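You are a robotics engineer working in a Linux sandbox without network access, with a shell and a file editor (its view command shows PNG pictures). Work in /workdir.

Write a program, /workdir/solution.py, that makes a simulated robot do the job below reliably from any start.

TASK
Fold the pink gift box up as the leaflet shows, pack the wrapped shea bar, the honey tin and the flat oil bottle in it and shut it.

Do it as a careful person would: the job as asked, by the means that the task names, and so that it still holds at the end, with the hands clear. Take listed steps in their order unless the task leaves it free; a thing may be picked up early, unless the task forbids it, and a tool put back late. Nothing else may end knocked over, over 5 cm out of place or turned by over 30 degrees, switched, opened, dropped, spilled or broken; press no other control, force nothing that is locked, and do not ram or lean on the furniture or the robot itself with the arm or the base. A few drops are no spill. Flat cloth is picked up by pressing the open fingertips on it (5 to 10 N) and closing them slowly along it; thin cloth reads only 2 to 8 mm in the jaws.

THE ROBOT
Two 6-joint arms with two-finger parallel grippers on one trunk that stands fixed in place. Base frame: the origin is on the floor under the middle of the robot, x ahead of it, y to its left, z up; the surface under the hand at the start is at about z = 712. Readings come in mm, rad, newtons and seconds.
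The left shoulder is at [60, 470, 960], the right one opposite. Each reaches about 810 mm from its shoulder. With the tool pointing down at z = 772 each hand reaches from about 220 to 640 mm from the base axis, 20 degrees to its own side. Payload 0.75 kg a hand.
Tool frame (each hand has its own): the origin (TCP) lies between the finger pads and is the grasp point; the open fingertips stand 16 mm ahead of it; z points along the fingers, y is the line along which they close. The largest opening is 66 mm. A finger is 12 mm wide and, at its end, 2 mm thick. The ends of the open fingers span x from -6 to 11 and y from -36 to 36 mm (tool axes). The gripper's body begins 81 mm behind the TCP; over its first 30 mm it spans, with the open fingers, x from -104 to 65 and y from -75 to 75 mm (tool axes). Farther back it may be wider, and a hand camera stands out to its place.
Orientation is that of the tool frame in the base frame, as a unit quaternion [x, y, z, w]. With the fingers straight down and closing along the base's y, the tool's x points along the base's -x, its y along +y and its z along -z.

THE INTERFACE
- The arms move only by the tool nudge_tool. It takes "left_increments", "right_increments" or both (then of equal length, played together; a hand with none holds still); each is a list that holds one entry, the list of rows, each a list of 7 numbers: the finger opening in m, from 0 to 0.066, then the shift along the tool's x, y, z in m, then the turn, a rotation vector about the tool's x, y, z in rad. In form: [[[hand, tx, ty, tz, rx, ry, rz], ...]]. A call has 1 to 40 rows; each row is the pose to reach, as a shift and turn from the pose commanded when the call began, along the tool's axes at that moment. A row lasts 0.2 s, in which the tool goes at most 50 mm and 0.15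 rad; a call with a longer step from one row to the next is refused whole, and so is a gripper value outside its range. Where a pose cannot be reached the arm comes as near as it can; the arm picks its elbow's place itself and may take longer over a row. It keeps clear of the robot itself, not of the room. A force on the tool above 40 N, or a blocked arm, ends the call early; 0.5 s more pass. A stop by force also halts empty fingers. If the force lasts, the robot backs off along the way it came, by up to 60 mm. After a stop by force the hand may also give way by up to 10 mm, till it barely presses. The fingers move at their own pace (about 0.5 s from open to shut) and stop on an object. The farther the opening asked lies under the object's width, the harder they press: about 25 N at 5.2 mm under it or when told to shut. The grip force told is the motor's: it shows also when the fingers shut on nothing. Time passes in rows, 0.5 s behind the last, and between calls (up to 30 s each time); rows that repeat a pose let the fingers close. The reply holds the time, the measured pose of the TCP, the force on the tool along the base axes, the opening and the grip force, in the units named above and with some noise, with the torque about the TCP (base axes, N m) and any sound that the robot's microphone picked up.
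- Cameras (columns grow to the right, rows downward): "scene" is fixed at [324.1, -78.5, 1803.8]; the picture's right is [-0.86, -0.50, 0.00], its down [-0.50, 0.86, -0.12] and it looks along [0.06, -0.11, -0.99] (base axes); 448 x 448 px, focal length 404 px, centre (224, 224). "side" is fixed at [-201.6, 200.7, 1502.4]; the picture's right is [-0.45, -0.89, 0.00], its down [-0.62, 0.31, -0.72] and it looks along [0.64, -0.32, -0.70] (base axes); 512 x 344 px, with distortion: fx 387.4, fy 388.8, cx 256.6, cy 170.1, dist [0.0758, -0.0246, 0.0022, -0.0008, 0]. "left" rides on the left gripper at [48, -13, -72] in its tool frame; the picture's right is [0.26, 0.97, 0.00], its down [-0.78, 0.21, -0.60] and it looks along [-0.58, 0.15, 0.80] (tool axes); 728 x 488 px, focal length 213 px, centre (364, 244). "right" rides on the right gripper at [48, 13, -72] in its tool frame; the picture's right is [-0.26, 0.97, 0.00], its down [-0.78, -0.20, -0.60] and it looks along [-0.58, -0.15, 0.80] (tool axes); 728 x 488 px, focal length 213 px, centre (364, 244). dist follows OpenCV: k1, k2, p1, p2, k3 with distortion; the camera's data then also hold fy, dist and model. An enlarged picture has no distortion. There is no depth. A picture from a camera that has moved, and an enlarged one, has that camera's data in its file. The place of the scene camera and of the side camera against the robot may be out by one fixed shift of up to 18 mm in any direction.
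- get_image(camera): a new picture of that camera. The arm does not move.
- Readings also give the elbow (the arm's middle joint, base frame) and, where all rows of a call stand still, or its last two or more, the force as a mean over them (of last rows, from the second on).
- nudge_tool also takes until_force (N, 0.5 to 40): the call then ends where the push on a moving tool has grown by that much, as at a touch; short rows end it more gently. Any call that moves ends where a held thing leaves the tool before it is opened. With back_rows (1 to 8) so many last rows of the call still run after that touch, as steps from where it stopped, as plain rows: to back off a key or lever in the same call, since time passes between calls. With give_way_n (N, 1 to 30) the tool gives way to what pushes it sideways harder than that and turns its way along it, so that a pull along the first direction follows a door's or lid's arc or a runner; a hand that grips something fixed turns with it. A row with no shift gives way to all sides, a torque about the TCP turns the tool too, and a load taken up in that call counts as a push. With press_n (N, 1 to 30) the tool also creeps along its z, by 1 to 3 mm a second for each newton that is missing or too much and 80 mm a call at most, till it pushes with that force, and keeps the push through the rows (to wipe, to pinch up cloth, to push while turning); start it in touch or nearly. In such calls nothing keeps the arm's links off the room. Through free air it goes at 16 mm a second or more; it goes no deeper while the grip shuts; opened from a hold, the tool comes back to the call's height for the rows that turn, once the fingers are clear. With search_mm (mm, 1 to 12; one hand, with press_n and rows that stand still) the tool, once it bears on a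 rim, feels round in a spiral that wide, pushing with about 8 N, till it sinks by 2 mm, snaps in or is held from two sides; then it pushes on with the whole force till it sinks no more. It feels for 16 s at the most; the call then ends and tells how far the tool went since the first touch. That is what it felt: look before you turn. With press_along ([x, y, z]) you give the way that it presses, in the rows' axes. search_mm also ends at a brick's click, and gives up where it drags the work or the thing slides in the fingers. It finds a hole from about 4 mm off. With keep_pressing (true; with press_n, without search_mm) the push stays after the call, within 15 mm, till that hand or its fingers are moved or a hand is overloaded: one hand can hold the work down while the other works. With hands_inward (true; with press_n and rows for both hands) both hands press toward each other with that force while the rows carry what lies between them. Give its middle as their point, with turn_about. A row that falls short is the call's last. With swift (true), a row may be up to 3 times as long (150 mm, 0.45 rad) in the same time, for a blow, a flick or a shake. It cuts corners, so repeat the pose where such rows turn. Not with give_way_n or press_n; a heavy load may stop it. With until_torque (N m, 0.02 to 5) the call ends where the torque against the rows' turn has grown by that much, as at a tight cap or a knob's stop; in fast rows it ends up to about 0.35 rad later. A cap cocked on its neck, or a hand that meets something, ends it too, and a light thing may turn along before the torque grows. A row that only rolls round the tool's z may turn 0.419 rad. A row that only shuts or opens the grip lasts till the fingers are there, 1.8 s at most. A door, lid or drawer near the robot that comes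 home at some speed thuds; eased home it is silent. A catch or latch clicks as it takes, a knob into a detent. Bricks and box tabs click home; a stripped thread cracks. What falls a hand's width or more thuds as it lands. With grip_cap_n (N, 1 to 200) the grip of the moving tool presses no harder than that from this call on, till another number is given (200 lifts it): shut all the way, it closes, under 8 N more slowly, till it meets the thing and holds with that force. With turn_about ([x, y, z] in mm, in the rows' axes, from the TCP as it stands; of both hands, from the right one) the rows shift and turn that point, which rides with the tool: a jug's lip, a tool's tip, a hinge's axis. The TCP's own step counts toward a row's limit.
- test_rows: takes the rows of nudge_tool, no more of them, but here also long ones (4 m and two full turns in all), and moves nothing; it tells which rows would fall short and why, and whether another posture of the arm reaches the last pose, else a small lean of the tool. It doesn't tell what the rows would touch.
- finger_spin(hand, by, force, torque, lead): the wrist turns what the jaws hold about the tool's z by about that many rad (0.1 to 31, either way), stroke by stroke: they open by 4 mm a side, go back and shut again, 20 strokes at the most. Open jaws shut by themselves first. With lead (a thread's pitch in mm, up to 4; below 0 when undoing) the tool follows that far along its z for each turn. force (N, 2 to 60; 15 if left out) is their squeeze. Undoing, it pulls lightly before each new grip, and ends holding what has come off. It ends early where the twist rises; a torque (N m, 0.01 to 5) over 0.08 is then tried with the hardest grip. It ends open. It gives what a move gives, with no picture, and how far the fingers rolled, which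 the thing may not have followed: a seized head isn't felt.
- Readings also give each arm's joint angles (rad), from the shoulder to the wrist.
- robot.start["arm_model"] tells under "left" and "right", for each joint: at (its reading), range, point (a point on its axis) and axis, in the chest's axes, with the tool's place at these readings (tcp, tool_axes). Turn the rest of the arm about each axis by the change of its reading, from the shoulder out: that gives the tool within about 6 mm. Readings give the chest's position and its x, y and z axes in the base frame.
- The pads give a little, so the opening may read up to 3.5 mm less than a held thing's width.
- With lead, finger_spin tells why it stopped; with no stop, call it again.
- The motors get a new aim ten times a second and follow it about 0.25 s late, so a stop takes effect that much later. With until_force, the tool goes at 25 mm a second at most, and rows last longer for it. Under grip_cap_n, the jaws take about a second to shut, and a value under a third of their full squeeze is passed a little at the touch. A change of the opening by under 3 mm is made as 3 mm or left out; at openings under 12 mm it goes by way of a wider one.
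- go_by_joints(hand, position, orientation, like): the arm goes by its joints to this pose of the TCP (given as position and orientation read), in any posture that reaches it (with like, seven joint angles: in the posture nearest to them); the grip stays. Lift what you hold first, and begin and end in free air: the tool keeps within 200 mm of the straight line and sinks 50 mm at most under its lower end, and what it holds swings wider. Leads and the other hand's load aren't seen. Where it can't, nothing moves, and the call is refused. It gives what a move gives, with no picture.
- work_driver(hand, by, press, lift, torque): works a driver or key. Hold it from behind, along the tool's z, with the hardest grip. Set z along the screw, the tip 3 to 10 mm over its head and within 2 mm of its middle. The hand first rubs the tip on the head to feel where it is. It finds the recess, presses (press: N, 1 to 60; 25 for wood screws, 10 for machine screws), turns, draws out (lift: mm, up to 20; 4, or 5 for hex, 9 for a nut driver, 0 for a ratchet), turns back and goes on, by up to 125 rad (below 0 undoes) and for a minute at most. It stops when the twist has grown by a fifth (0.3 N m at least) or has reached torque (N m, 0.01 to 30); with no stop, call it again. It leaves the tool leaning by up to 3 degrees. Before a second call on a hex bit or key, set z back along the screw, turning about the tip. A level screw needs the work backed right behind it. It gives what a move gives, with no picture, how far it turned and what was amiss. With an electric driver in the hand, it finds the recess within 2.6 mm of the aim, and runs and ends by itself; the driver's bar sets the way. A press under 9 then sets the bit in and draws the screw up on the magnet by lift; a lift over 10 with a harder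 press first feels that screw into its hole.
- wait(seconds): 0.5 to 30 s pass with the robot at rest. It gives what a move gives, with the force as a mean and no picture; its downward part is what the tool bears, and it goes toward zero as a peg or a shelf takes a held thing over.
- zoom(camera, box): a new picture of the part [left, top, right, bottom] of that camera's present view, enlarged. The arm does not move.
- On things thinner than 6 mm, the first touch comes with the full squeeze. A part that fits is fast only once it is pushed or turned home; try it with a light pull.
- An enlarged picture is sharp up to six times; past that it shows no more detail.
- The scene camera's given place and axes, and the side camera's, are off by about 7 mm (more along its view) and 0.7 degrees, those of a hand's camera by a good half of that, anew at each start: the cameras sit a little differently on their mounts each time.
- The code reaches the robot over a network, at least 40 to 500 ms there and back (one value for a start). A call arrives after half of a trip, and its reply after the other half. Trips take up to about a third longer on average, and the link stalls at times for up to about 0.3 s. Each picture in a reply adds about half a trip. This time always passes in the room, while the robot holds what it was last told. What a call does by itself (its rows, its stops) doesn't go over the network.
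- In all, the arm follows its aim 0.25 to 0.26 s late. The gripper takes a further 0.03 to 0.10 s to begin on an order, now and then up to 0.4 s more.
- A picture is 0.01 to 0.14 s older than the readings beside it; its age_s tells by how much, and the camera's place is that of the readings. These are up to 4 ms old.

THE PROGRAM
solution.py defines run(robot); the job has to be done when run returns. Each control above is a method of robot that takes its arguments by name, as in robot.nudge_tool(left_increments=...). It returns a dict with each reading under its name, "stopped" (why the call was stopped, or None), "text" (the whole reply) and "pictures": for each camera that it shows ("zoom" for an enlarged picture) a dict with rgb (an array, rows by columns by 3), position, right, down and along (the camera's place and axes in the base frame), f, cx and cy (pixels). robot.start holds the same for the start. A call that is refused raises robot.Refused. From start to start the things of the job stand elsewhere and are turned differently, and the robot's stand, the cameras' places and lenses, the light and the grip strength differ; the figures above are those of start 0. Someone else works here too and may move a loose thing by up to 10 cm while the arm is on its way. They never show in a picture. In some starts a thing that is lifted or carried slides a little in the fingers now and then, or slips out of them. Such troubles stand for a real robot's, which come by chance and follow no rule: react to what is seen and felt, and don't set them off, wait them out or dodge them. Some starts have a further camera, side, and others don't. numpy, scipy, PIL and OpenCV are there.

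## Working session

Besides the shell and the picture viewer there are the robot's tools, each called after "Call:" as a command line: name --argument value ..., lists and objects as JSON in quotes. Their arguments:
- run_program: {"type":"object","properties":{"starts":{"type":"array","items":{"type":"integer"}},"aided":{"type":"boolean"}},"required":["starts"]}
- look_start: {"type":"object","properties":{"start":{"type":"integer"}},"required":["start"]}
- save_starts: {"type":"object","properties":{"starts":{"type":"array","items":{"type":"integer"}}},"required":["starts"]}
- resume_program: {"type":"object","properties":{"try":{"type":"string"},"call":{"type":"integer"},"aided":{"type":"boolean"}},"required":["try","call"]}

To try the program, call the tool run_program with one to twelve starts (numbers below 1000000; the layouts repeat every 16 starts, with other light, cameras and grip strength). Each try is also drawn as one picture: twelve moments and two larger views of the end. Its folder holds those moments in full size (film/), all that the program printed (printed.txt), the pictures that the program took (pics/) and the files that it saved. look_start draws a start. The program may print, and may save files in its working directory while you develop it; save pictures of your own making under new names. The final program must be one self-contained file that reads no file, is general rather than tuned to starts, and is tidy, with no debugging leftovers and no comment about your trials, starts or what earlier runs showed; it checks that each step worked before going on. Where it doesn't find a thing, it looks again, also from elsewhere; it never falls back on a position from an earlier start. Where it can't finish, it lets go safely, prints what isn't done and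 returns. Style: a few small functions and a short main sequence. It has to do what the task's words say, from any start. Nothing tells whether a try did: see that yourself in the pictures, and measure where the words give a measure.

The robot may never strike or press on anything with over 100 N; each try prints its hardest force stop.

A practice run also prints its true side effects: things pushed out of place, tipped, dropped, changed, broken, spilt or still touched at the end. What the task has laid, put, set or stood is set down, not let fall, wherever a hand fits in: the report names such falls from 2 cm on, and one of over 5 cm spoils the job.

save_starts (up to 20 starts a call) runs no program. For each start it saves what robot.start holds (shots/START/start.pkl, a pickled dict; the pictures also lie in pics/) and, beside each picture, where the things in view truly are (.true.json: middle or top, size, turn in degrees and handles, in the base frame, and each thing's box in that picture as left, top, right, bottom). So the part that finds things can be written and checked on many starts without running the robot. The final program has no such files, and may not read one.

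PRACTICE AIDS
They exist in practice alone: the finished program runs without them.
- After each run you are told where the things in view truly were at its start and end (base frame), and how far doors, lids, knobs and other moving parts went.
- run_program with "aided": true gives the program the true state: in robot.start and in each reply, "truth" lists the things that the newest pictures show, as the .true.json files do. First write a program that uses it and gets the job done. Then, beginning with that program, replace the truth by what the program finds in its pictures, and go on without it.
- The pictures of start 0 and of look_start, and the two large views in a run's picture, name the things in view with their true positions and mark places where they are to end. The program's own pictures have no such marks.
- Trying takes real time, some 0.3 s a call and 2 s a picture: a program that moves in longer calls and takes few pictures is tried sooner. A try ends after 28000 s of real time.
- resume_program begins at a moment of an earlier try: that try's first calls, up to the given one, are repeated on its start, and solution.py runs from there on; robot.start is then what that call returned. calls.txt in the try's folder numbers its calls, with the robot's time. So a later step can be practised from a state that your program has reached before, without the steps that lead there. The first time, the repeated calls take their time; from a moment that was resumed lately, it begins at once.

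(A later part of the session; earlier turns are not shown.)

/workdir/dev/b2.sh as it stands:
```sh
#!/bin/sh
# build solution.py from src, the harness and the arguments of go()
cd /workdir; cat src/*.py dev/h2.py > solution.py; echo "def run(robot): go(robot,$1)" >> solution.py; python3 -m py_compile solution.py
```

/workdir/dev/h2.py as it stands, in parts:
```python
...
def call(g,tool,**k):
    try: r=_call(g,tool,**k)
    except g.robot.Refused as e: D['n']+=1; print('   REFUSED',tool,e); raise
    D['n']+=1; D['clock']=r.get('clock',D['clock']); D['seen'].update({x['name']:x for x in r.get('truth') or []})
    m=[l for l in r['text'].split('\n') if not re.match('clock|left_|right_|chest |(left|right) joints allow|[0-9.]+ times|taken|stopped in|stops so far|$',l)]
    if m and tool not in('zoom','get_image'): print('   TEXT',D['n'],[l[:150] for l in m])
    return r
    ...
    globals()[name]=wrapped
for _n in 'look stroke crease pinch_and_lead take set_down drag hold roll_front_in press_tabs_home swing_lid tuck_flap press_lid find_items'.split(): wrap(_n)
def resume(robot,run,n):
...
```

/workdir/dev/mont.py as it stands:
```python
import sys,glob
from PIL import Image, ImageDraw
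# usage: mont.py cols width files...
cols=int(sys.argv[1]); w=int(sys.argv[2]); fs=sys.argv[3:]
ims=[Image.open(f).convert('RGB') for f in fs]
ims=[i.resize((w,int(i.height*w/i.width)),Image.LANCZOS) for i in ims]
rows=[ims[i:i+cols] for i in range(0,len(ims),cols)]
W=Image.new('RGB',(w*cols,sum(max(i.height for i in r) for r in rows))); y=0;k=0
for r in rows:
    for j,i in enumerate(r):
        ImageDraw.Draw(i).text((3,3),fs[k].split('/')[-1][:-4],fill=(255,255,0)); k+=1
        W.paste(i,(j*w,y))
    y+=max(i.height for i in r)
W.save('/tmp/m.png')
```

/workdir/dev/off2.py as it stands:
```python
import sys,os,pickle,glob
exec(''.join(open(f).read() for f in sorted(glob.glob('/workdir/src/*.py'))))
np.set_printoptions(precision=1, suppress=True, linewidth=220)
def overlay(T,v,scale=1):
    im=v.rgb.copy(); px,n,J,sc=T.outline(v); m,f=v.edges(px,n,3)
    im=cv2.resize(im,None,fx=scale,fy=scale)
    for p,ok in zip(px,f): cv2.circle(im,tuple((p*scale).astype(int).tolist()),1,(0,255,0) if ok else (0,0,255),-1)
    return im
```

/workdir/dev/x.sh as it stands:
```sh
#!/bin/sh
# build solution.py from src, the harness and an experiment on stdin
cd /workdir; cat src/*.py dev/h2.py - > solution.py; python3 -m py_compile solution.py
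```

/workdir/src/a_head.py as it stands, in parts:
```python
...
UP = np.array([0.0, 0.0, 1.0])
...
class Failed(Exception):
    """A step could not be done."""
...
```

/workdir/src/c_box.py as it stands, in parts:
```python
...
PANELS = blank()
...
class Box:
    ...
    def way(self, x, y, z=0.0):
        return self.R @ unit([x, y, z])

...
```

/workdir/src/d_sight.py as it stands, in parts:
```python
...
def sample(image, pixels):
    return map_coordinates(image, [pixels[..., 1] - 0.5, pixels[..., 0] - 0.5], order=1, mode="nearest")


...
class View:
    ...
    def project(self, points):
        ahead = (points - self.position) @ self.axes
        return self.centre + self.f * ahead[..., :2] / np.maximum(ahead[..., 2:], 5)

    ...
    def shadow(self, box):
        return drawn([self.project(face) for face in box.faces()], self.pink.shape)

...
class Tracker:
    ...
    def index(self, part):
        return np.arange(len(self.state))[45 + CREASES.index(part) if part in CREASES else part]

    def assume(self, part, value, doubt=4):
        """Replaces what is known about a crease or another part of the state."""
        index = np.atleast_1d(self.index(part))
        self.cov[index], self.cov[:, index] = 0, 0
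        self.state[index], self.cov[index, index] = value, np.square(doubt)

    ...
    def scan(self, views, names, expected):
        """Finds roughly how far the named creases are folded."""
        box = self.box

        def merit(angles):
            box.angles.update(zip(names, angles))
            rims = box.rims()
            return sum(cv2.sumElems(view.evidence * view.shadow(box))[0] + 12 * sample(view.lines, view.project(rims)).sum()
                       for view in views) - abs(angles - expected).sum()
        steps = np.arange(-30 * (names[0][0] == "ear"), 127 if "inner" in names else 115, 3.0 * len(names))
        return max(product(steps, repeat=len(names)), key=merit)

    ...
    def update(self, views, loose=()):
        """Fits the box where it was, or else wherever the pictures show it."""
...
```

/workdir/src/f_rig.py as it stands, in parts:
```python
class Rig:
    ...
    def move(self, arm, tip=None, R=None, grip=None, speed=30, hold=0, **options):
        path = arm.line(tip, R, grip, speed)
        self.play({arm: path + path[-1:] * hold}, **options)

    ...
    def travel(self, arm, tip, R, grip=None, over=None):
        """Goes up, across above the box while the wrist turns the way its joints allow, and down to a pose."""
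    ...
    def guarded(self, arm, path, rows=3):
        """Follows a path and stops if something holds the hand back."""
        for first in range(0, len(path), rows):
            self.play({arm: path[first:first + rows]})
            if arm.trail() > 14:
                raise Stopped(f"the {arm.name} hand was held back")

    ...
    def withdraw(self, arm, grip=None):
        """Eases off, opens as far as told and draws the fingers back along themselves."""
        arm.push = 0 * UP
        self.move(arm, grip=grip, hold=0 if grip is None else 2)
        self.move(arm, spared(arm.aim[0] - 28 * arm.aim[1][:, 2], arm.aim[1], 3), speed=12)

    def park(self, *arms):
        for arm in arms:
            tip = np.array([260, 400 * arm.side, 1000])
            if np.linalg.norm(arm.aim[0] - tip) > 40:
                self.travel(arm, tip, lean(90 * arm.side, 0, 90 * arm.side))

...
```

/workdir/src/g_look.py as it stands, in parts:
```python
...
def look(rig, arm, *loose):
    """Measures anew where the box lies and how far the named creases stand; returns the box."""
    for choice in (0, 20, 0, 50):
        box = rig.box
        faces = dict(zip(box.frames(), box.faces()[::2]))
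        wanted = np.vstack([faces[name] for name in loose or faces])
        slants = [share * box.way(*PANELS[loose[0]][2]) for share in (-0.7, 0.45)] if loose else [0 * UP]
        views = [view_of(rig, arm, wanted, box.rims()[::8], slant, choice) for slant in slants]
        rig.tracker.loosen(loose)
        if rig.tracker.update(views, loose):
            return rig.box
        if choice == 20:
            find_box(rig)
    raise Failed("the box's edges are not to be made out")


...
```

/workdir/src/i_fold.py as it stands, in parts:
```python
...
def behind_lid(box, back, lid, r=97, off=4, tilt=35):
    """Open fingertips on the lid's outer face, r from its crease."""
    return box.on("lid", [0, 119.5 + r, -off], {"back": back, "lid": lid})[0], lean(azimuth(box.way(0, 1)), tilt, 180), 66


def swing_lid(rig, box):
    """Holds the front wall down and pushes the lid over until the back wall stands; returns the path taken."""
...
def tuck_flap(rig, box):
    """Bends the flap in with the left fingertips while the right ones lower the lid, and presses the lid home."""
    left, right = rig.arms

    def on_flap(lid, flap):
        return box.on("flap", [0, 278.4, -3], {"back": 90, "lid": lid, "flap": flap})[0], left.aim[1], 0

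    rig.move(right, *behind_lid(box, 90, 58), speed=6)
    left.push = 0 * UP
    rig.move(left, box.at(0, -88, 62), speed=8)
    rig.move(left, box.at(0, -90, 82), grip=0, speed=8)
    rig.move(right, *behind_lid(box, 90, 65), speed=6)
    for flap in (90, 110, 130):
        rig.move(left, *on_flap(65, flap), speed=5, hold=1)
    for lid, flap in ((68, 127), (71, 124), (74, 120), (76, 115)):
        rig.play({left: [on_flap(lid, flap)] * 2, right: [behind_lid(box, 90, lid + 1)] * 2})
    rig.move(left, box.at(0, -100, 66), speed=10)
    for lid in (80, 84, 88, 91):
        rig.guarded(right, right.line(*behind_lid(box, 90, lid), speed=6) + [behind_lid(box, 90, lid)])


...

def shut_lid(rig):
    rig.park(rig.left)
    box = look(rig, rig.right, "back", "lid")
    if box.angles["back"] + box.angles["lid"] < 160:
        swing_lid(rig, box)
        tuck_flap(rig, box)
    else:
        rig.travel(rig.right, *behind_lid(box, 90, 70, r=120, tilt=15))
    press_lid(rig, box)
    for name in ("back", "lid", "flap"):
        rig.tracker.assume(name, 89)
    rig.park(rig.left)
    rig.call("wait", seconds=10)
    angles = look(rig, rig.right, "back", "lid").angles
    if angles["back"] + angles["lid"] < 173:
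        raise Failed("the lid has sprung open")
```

```bash
cd /workdir; python3 - <<'E'
import sys; sys.path.insert(0,'dev'); from ed import *
f='src/i_fold.py'
a=open(f).read(); i=a.index('    for lid in (80, 84, 88, 91):')
open(f,'w').write(a[:i]+'''

def shut_lid(rig):
    arm = rig.right
    rig.park(rig.left)
    box = look(rig, arm, "back", "lid")
    if box.angles["back"] + box.angles["lid"] < 160:
        swing_lid(rig, box)
        tuck_flap(rig, box)
    else:
        rig.travel(arm, *behind_lid(box, 90, 65))
    rig.guarded(arm, [behind_lid(box, 90, lid) for lid in (78, 81, 84, 86, 88, 89, 90, 90, 90)])
    rig.call("wait", seconds=10)
    rig.move(arm, *behind_lid(box, 90, 84), speed=1)
    rig.withdraw(arm)
    for name in ("back", "lid", "flap"):
        rig.tracker.assume(name, 89)
    rig.park(rig.left)
    rig.call("wait", seconds=10)
    angles = look(rig, arm, "back", "lid").angles
    if angles["back"] + angles["lid"] < 174:
        raise Failed("the lid has sprung open")
''')
sub(f,'"""Bends the flap in with the left fingertips while the right ones lower the lid, and presses the lid home."""','"""Bends the flap in with the left fingertips while the right ones lower the lid, until the flap is behind the wall."""')
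sub('src/g_look.py','''        slants = [share * box.way(*PANELS[loose[0]][2]) for share in (-0.7, 0.45)] if loose else [0 * UP]
''','''        way = loose and box.way(*((-1, 0) if "lid" in loose else PANELS[loose[0]][2]))
        slants = [-0.7 * way, 0.45 * way] if loose else [0 * UP]
''')
sub('dev/h2.py','swing_lid tuck_flap press_lid find_items','swing_lid tuck_flap find_items')
E
dev/x.sh <<'E'
def run(robot):
    g=resume(robot,'076_start11',909); box=g.box; R=g.right
    tuck_flap(g,box)
    for lids in ((76,),(78,80),(78,81,83),(78,81,84,86),(78, 81, 84, 86, 88, 89, 90, 90, 90),(84,90,94,94)):
        if lids!=(76,): g.travel(R,*behind_lid(box,90,65))
        g.guarded(R,[behind_lid(box,90,l) for l in lids])
        g.call('wait',seconds=2)
        g.move(R,*behind_lid(box,90,lids[-1]-6),speed=1); g.withdraw(R)
        for name in ("back", "lid", "flap"): g.tracker.assume(name, 89)
        g.park(g.left)
        g.call('wait',seconds=10)
        box=look(g,R,'back','lid')
E
cat dev/relook.py
```

```text
# replay the looks of runs offline: relook.py run... (env N=call to draw overlays)
exec(open('/workdir/dev/off2.py').read())
import json
from PIL import Image
SH={('side',-1):'LS',('side',1):'RS',('ear',-1,-1):'LFE',('ear',1,-1):'RFE',('ear',-1,1):'LBE',('ear',1,1):'RBE','front':'FW','top':'WT','inner':'IW','back':'BW','lid':'LID','flap':'FLAP',('wing',-1):'LW',('wing',1):'RW'}
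def looks(run):
    f=open(f'/workdir/runs/{run}/looks.pkl','rb')
    while True:
        try: yield pickle.load(f)
        except EOFError: return
for run in sys.argv[1:]:
    start=pickle.load(open(f'/workdir/runs/{run}/start.pkl','rb')); arms={n:Arm(n,start) for n in('left','right')}; T=Tracker(list(arms.values()))
    pics=[(j,json.load(open(j))) for j in sorted(glob.glob(f'/workdir/runs/{run}/pics/*.json')) if 'true' not in j]
    for d in looks(run):
        if os.environ.get('N') and str(d['n']) not in os.environ['N'].split(',') or d['n']<int(os.environ.get('FROM',0)): continue
        T.state[:]=d['state']; T.cov=d['cov'].copy(); views=[]
        for name,reading,pos in d['views']:
            j,meta=min(pics,key=lambda p:np.linalg.norm(np.array(p[1]['position'])-pos)+(0 if name or 'zoom' in p[0] else 99))
            if not name: break
            a=arms[name]; a.read,a.q=reading
            views.append(View({**meta,'rgb':np.array(Image.open(j[:-4]+'png').convert('RGB'))},a))
        else:
            ok=T.update(views,d['loose']); b=T.box; t=d['box']
            s=' '.join('%s=%.0f/%.0f'%(SH[k],b.angles[k],d['truth'][k]) for k in SH if d['truth'][k] is not None and (k in d['loose'] or abs(b.angles[k]-d['truth'][k])>6))
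            print(run,d['n'],ok,'%d/%d in %.2f ar %.2f s %.0f'%T.quality,t and (b.origin[:2]-t['centre'][:2]),t and '%.1f'%((b.yaw-t['yaw']+180)%360-180),s)
            if os.environ.get('N'):
                for k,v in enumerate(views): Image.fromarray(overlay(T,v,2)[:620]).save('/tmp/o_%d_%d.png'%(d['n'],k))
```

Call:
resume_program --try "076_start11" --call 909 --aided true

```text
start 11: the program ran to its end; ended at 2407 s after 84 calls; force stops 0; side effects: none; picture: runs/077_start11/film.png
truly, at the start (base frame, mm): pink gift box middle [337.0, -211.0, 713.0], turned -33.0 degrees; wrapped shea bar middle [250.0, 22.0, 722.0], turned 174.0 degrees; pink gift box inside top [338.0, -210.0, 715.0], turned -33.0 degrees; honey tin middle [364.0, 112.0, 722.0], turned 56.0 degrees; flat oil bottle middle [506.0, 66.0, 721.0], turned 43.0 degrees; pink gift box back wall middle [389.0, -131.0, 713.0], turned to -0.0 degrees (shut 90.0, open 0.0); pink gift box right back ear middle [482.0, -191.0, 713.0], turned to 0.0 degrees (shut 90.0, open 0.0); pink gift box right side middle [430.0, -271.0, 713.0], turned to 0.0 degrees (shut 90.0, open 0.0); pink gift box left back ear middle [296.0, -71.0, 713.0], turned to 0.0 degrees (shut 90.0, open 0.0); pink gift box left side middle [244.0, -151.0, 713.0], turned to 0.0 degrees (shut 90.0, open 0.0); pink gift box lid middle [438.0, -55.0, 713.0], turned to 0.0 degrees (shut 90.0, open 0.0); pink gift box front wall middle [285.0, -291.0, 713.0], turned to -0.0 degrees (shut 90.0, open 0.0); blue dish middle [346.0, 220.0, 719.0], turned 0.0 degrees; pink gift box right lid wing middle [524.0, -107.0, 713.0], turned to 0.0 degrees (shut 90.0, open 0.0); pink gift box left lid wing middle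 [356.0, 2.0, 713.0], turned to 0.0 degrees (shut 90.0, open 0.0); pink gift box wall top middle [270.0, -314.0, 713.0], turned to -0.0 degrees (shut 90.0, open 0.0)
truly, at the end (base frame, mm): pink gift box middle [388.0, -9.0, 713.0], turned 177.0 degrees; wrapped shea bar middle [346.0, -33.0, 725.0], turned -91.0 degrees; pink gift box inside top [388.0, -11.0, 715.0], turned 177.0 degrees; honey tin middle [387.0, 18.0, 725.0], turned 172.0 degrees; flat oil bottle middle [429.0, -40.0, 724.0], turned -6.0 degrees; pink gift box left back ear middle [444.0, -81.0, 738.0], turned to 89.4 degrees (shut 90.0, open 0.0); pink gift box back wall middle [384.0, -81.0, 738.0], turned to 87.4 degrees (shut 90.0, open 0.0); pink gift box left lid wing middle [470.0, -18.0, 742.0], turned to 87.8 degrees (shut 90.0, open 0.0); pink gift box lid middle [388.0, -16.0, 760.0], turned to 94.0 degrees (shut 90.0, open 0.0); pink gift box left side middle [475.0, -14.0, 738.0], turned to 89.7 degrees (shut 90.0, open 0.0); beeswax candle middle [246.0, 335.0, 732.0], turned 0.0 degrees; red candle cup middle [246.0, 415.0, 727.0], turned 0.0 degrees; pink gift box right back ear middle [325.0, -74.0, 738.0], turned to 89.4 degrees (shut 90.0, open 0.0); pink gift box wall top middle [392.0, 60.0, 762.0], turned to 86.0 degrees (shut 90.0, open 0.0); white bowl middle [406.0, 350.0, 744.0], turned 0.0 degrees; pink gift box right lid wing middle [306.0, -9.0, 742.0], turned to 90.0 degrees (shut 90.0, open 0.0)
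truly, parts that move: pink gift box back wall turns from 90 (shut) to 0 (open) degrees: -0 at the start, -0 to 90.6 on the way, 87.4 at the end; pink gift box right back ear turns from 90 (shut) to 0 (open) degrees: 0 at the start, 0 to 90.1 on the way, 89.4 at the end; pink gift box right side turns from 90 (shut) to 0 (open) degrees: 0 at the start, 0 to 89.7 on the way, 89.7 at the end; pink gift box left back ear turns from 90 (shut) to 0 (open) degrees: 0 at the start, 0 to 93.5 on the way, 89.4 at the end; pink gift box left side turns from 90 (shut) to 0 (open) degrees: 0 at the start, 0 to 89.7 on the way, 89.7 at the end; pink gift box lid turns from 90 (shut) to 0 (open) degrees: 0 at the start, -0.8 to 94 on the way, 94 at the end; pink gift box front wall turns from 90 (shut) to 0 (open) degrees: -0 at the start, -0 to 90.6 on the way, 89.4 at the end; pink gift box right lid wing turns from 90 (shut) to 0 (open) degrees: 0 at the start, 0 to 90.7 on the way, 90 at the end
```

```bash
cd /workdir; cat runs/077_start11/log.txt | cut -c1-200; grep fit runs/077_start11/log2.txt;  ls runs/077_start11/pics | head -40
```

```text
909 2190s tuck_flap  (388 -10 713 y177 t0) LS=89 RS=89 LFE=91 RFE=91 LBE=89 RBE=85 FW=89 WT=86 IW=93 BW=88 LID=81 FLAP=94 LW=87 RW=90
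928 2224s look right BW LID (381 -9 y177) err [-6.4  0.3] -0.0 BW=84/86 LID=84/83 RBE=80/89 LBE=83/89
939 2255s look right BW LID (380 -10 y177) err [-7.3 -0.9] -0.3 BW=104/87 LID=85/84 RBE=80/89
950 2286s look right BW LID (380 -11 y177) err [-8.  -1.4] -0.3 BW=103/87 LID=85/88 RBE=80/89
962 2319s look right BW LID (380 -11 y177) err [-7.6 -1.5] -0.4 BW=103/87 LID=84/91 RBE=80/89
975 2375s look right BW LID (380 -10 y177) err [-7.1 -0.8] -0.2 BW=90/87 LID=90/93 RBE=80/89
989 2407s look right BW LID (380 -9 y177) err [-7.2 -0.7] -0.5 BW=89/87 LID=90/94 RBE=80/89 RW=82/90
   fit 932 True 361/516 in 0.11 ar 0.00 s 1
   fit 943 True 290/423 in 0.07 ar 0.16 s 2
   fit 954 True 292/425 in 0.06 ar 0.06 s 4
   fit 966 True 327/421 in 0.11 ar 0.02 s 5
   fit 981 True 410/472 in 0.13 ar 0.00 s 1
   fit 993 True 385/486 in 0.13 ar 0.00 s 5
1001_right.json
1001_right.png
1010_right.json
1010_right.png
1012_right.json
1012_right.png
1021_right.json
1021_right.png
1023_right.json
1023_right.png
1034_right.json
1034_right.png
1036_right.json
1036_right.png
1048_right.json
1048_right.png
1051_right.json
1051_right.png
1061_right.json
1061_right.png
1063_right.json
1063_right.png
999_right.json
999_right.png
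```

```bash
cd /workdir; N=943,981 python3 dev/relook.py 077_start11; python3 dev/mont.py 2 900 /tmp/o_943_0.png /tmp/o_943_1.png /tmp/o_981_0.png /tmp/o_981_1.png
```

```text
077_start11 943 True 290/423 in 0.07 ar 0.16 s 2 [-7.3 -0.9] -0.3 RBE=80/89 BW=104/87 LID=85/84
077_start11 981 True 410/472 in 0.13 ar 0.00 s 1 [-7.1 -0.8] -0.2 RBE=80/89 BW=90/87 LID=90/93
```

View /tmp/m.png

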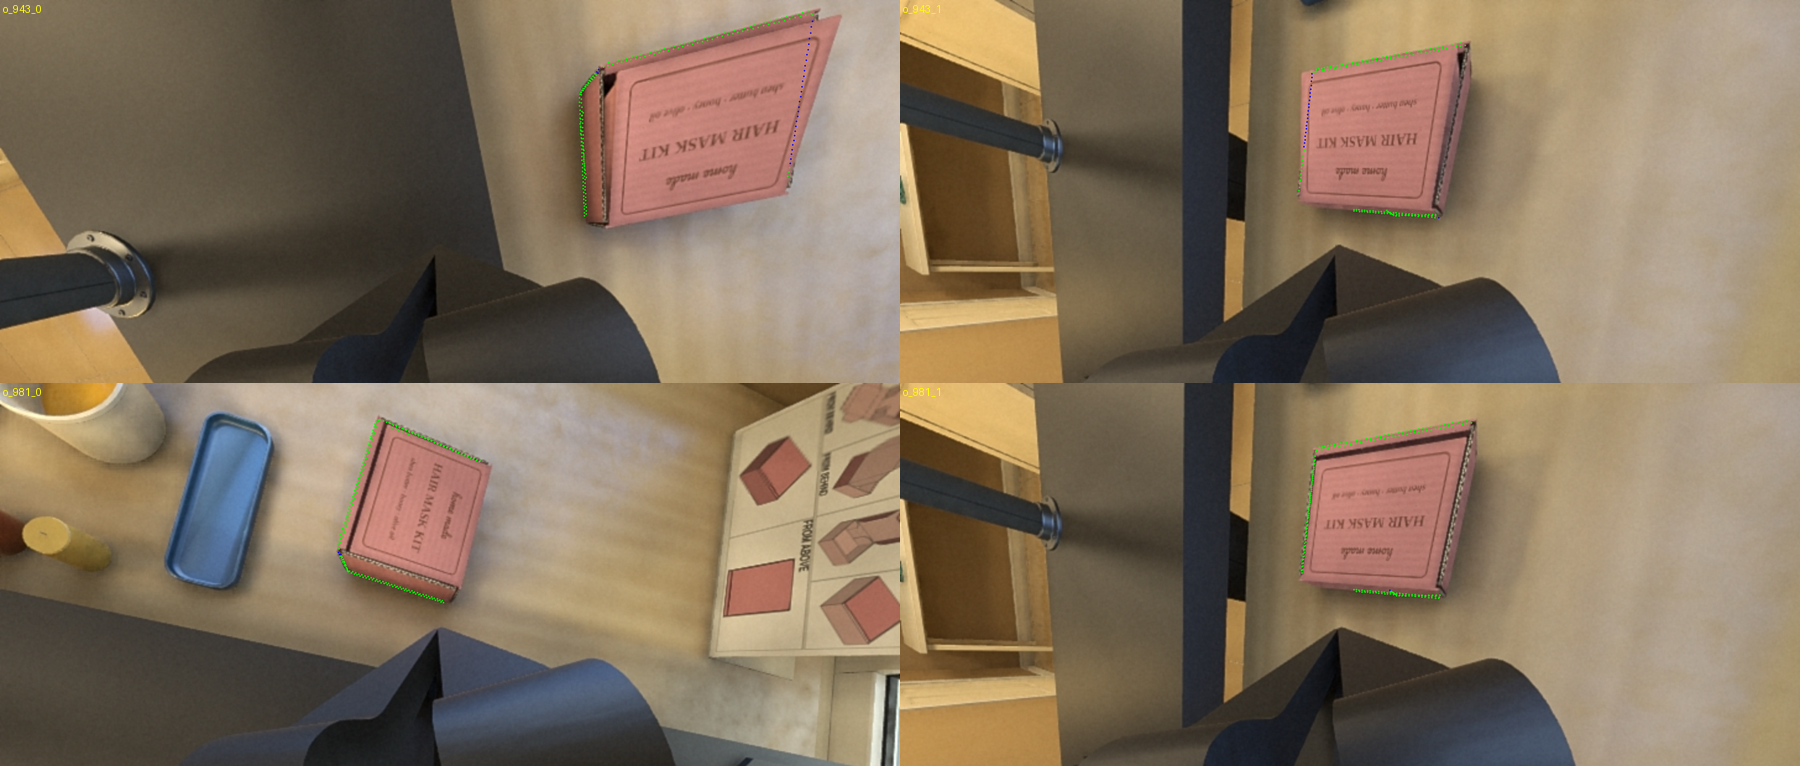

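```bash
cd /workdir; python3 - <<'E'
import sys; sys.path.insert(0,'dev'); from ed import *
f='src/d_sight.py'
sub(f,'''        box = self.box

        def merit(angles):
            box.angles.update(zip(names, angles))
            rims = box.rims()
            return sum(cv2.sumElems(view.evidence * view.shadow(box))[0] + 12 * sample(view.lines, view.project(rims)).sum()
                       for view in views) - abs(angles - expected).sum()
        steps = np.arange(-30 * (names[0][0] == "ear"), 127 if "inner" in names else 115, 3.0 * len(names))
''','''        box, trust = self.box, 0 if "lid" in names else 12  # the lines printed on the lid look like edges

        def merit(angles):
            box.angles.update(zip(names, angles))
            rims = box.rims()
            return sum(cv2.sumElems(view.evidence * view.shadow(box))[0] + trust * sample(view.lines, view.project(rims)).sum()
                       for view in views) - abs(angles - expected).sum()
        steps = np.arange(-30 * (names[0][0] == "ear"), {"inner": 127, "lid": 93}.get(names[-1], 115), 3.0 * len(names))
''')
E
python3 dev/relook.py 077_start11; FROM=790 python3 dev/relook.py 076_start11 | grep LID; python3 dev/relook.py 072_start11 | grep LID
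```

```text
077_start11 932 True 361/516 in 0.11 ar 0.00 s 1 [-6.4  0.3] -0.0 LBE=83/89 RBE=80/89 BW=84/86 LID=84/83
077_start11 943 True 367/537 in 0.13 ar 0.00 s 4 [-6.6  0.4] 0.1 LBE=83/89 RBE=80/89 BW=84/87 LID=85/84
077_start11 954 True 389/562 in 0.11 ar 0.01 s 3 [-7.5 -1.1] -0.3 RBE=80/89 BW=91/87 LID=81/88
077_start11 966 True 369/482 in 0.11 ar 0.00 s 5 [-7.6 -1.5] -0.3 RBE=80/89 BW=90/87 LID=88/91
077_start11 981 True 410/472 in 0.13 ar 0.00 s 1 [-7.1 -0.8] -0.2 RBE=80/89 BW=90/87 LID=90/93
077_start11 993 True 385/486 in 0.13 ar 0.00 s 5 [-7.2 -0.7] -0.5 RBE=80/89 BW=89/87 LID=90/94 RW=82/90
076_start11 834 True 233/278 in 0.12 ar 0.00 s 2 [-6.4  0.5] 0.2 BW=39/41 LID=22/20
076_start11 896 True 319/371 in 0.10 ar 0.19 s 13 [-5.5 -0.6] 0.2 BW=27/41 LID=38/20
076_start11 950 True 392/443 in 0.23 ar 0.00 s 3 [-7.1 -0.4] 0.1 LBE=83/89 RBE=81/89 BW=87/88 LID=92/95
076_start11 955 True 322/415 in 0.24 ar 0.00 s 2 [-6.8 -0.2] 0.5 LBE=83/89 RBE=79/89 BW=87/88 LID=91/95
076_start11 966 False 455/502 in 0.27 ar 0.00 s 4 [-7.2 -0.2] 0.7 LBE=83/89 RBE=78/89 BW=88/88 LID=84/95
076_start11 970 True 312/418 in 0.22 ar 0.00 s 5 [-6.6 -0. ] 0.4 LBE=83/89 RBE=76/89 BW=86/88 LID=92/95
076_start11 996 True 416/459 in 0.20 ar 0.00 s 3 [-7.4 -0.2] 0.4 RBE=76/89 BW=87/88 LID=92/95
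072_start11 816 True 226/271 in 0.11 ar 0.00 s 0 [-7.2  0.1] 0.4 BW=36/41 LID=24/19
072_start11 878 True 340/376 in 0.10 ar 0.00 s 5 [-6.  -0.2] 0.7 BW=41/40 LID=19/19
072_start11 918 True 365/504 in 0.11 ar 0.00 s 3 [-5.9 -2.3] 0.5 LBE=83/89 RBE=81/89 BW=88/86 LID=77/81
072_start11 931 True 360/506 in 0.15 ar 0.00 s 4 [-5.8 -2.6] 0.7 LBE=83/89 RBE=83/89 BW=87/86 LID=78/81
```

```bash
cd /workdir; dev/b2.sh "until=9,tries=3"; nproc
```

```text
2
```

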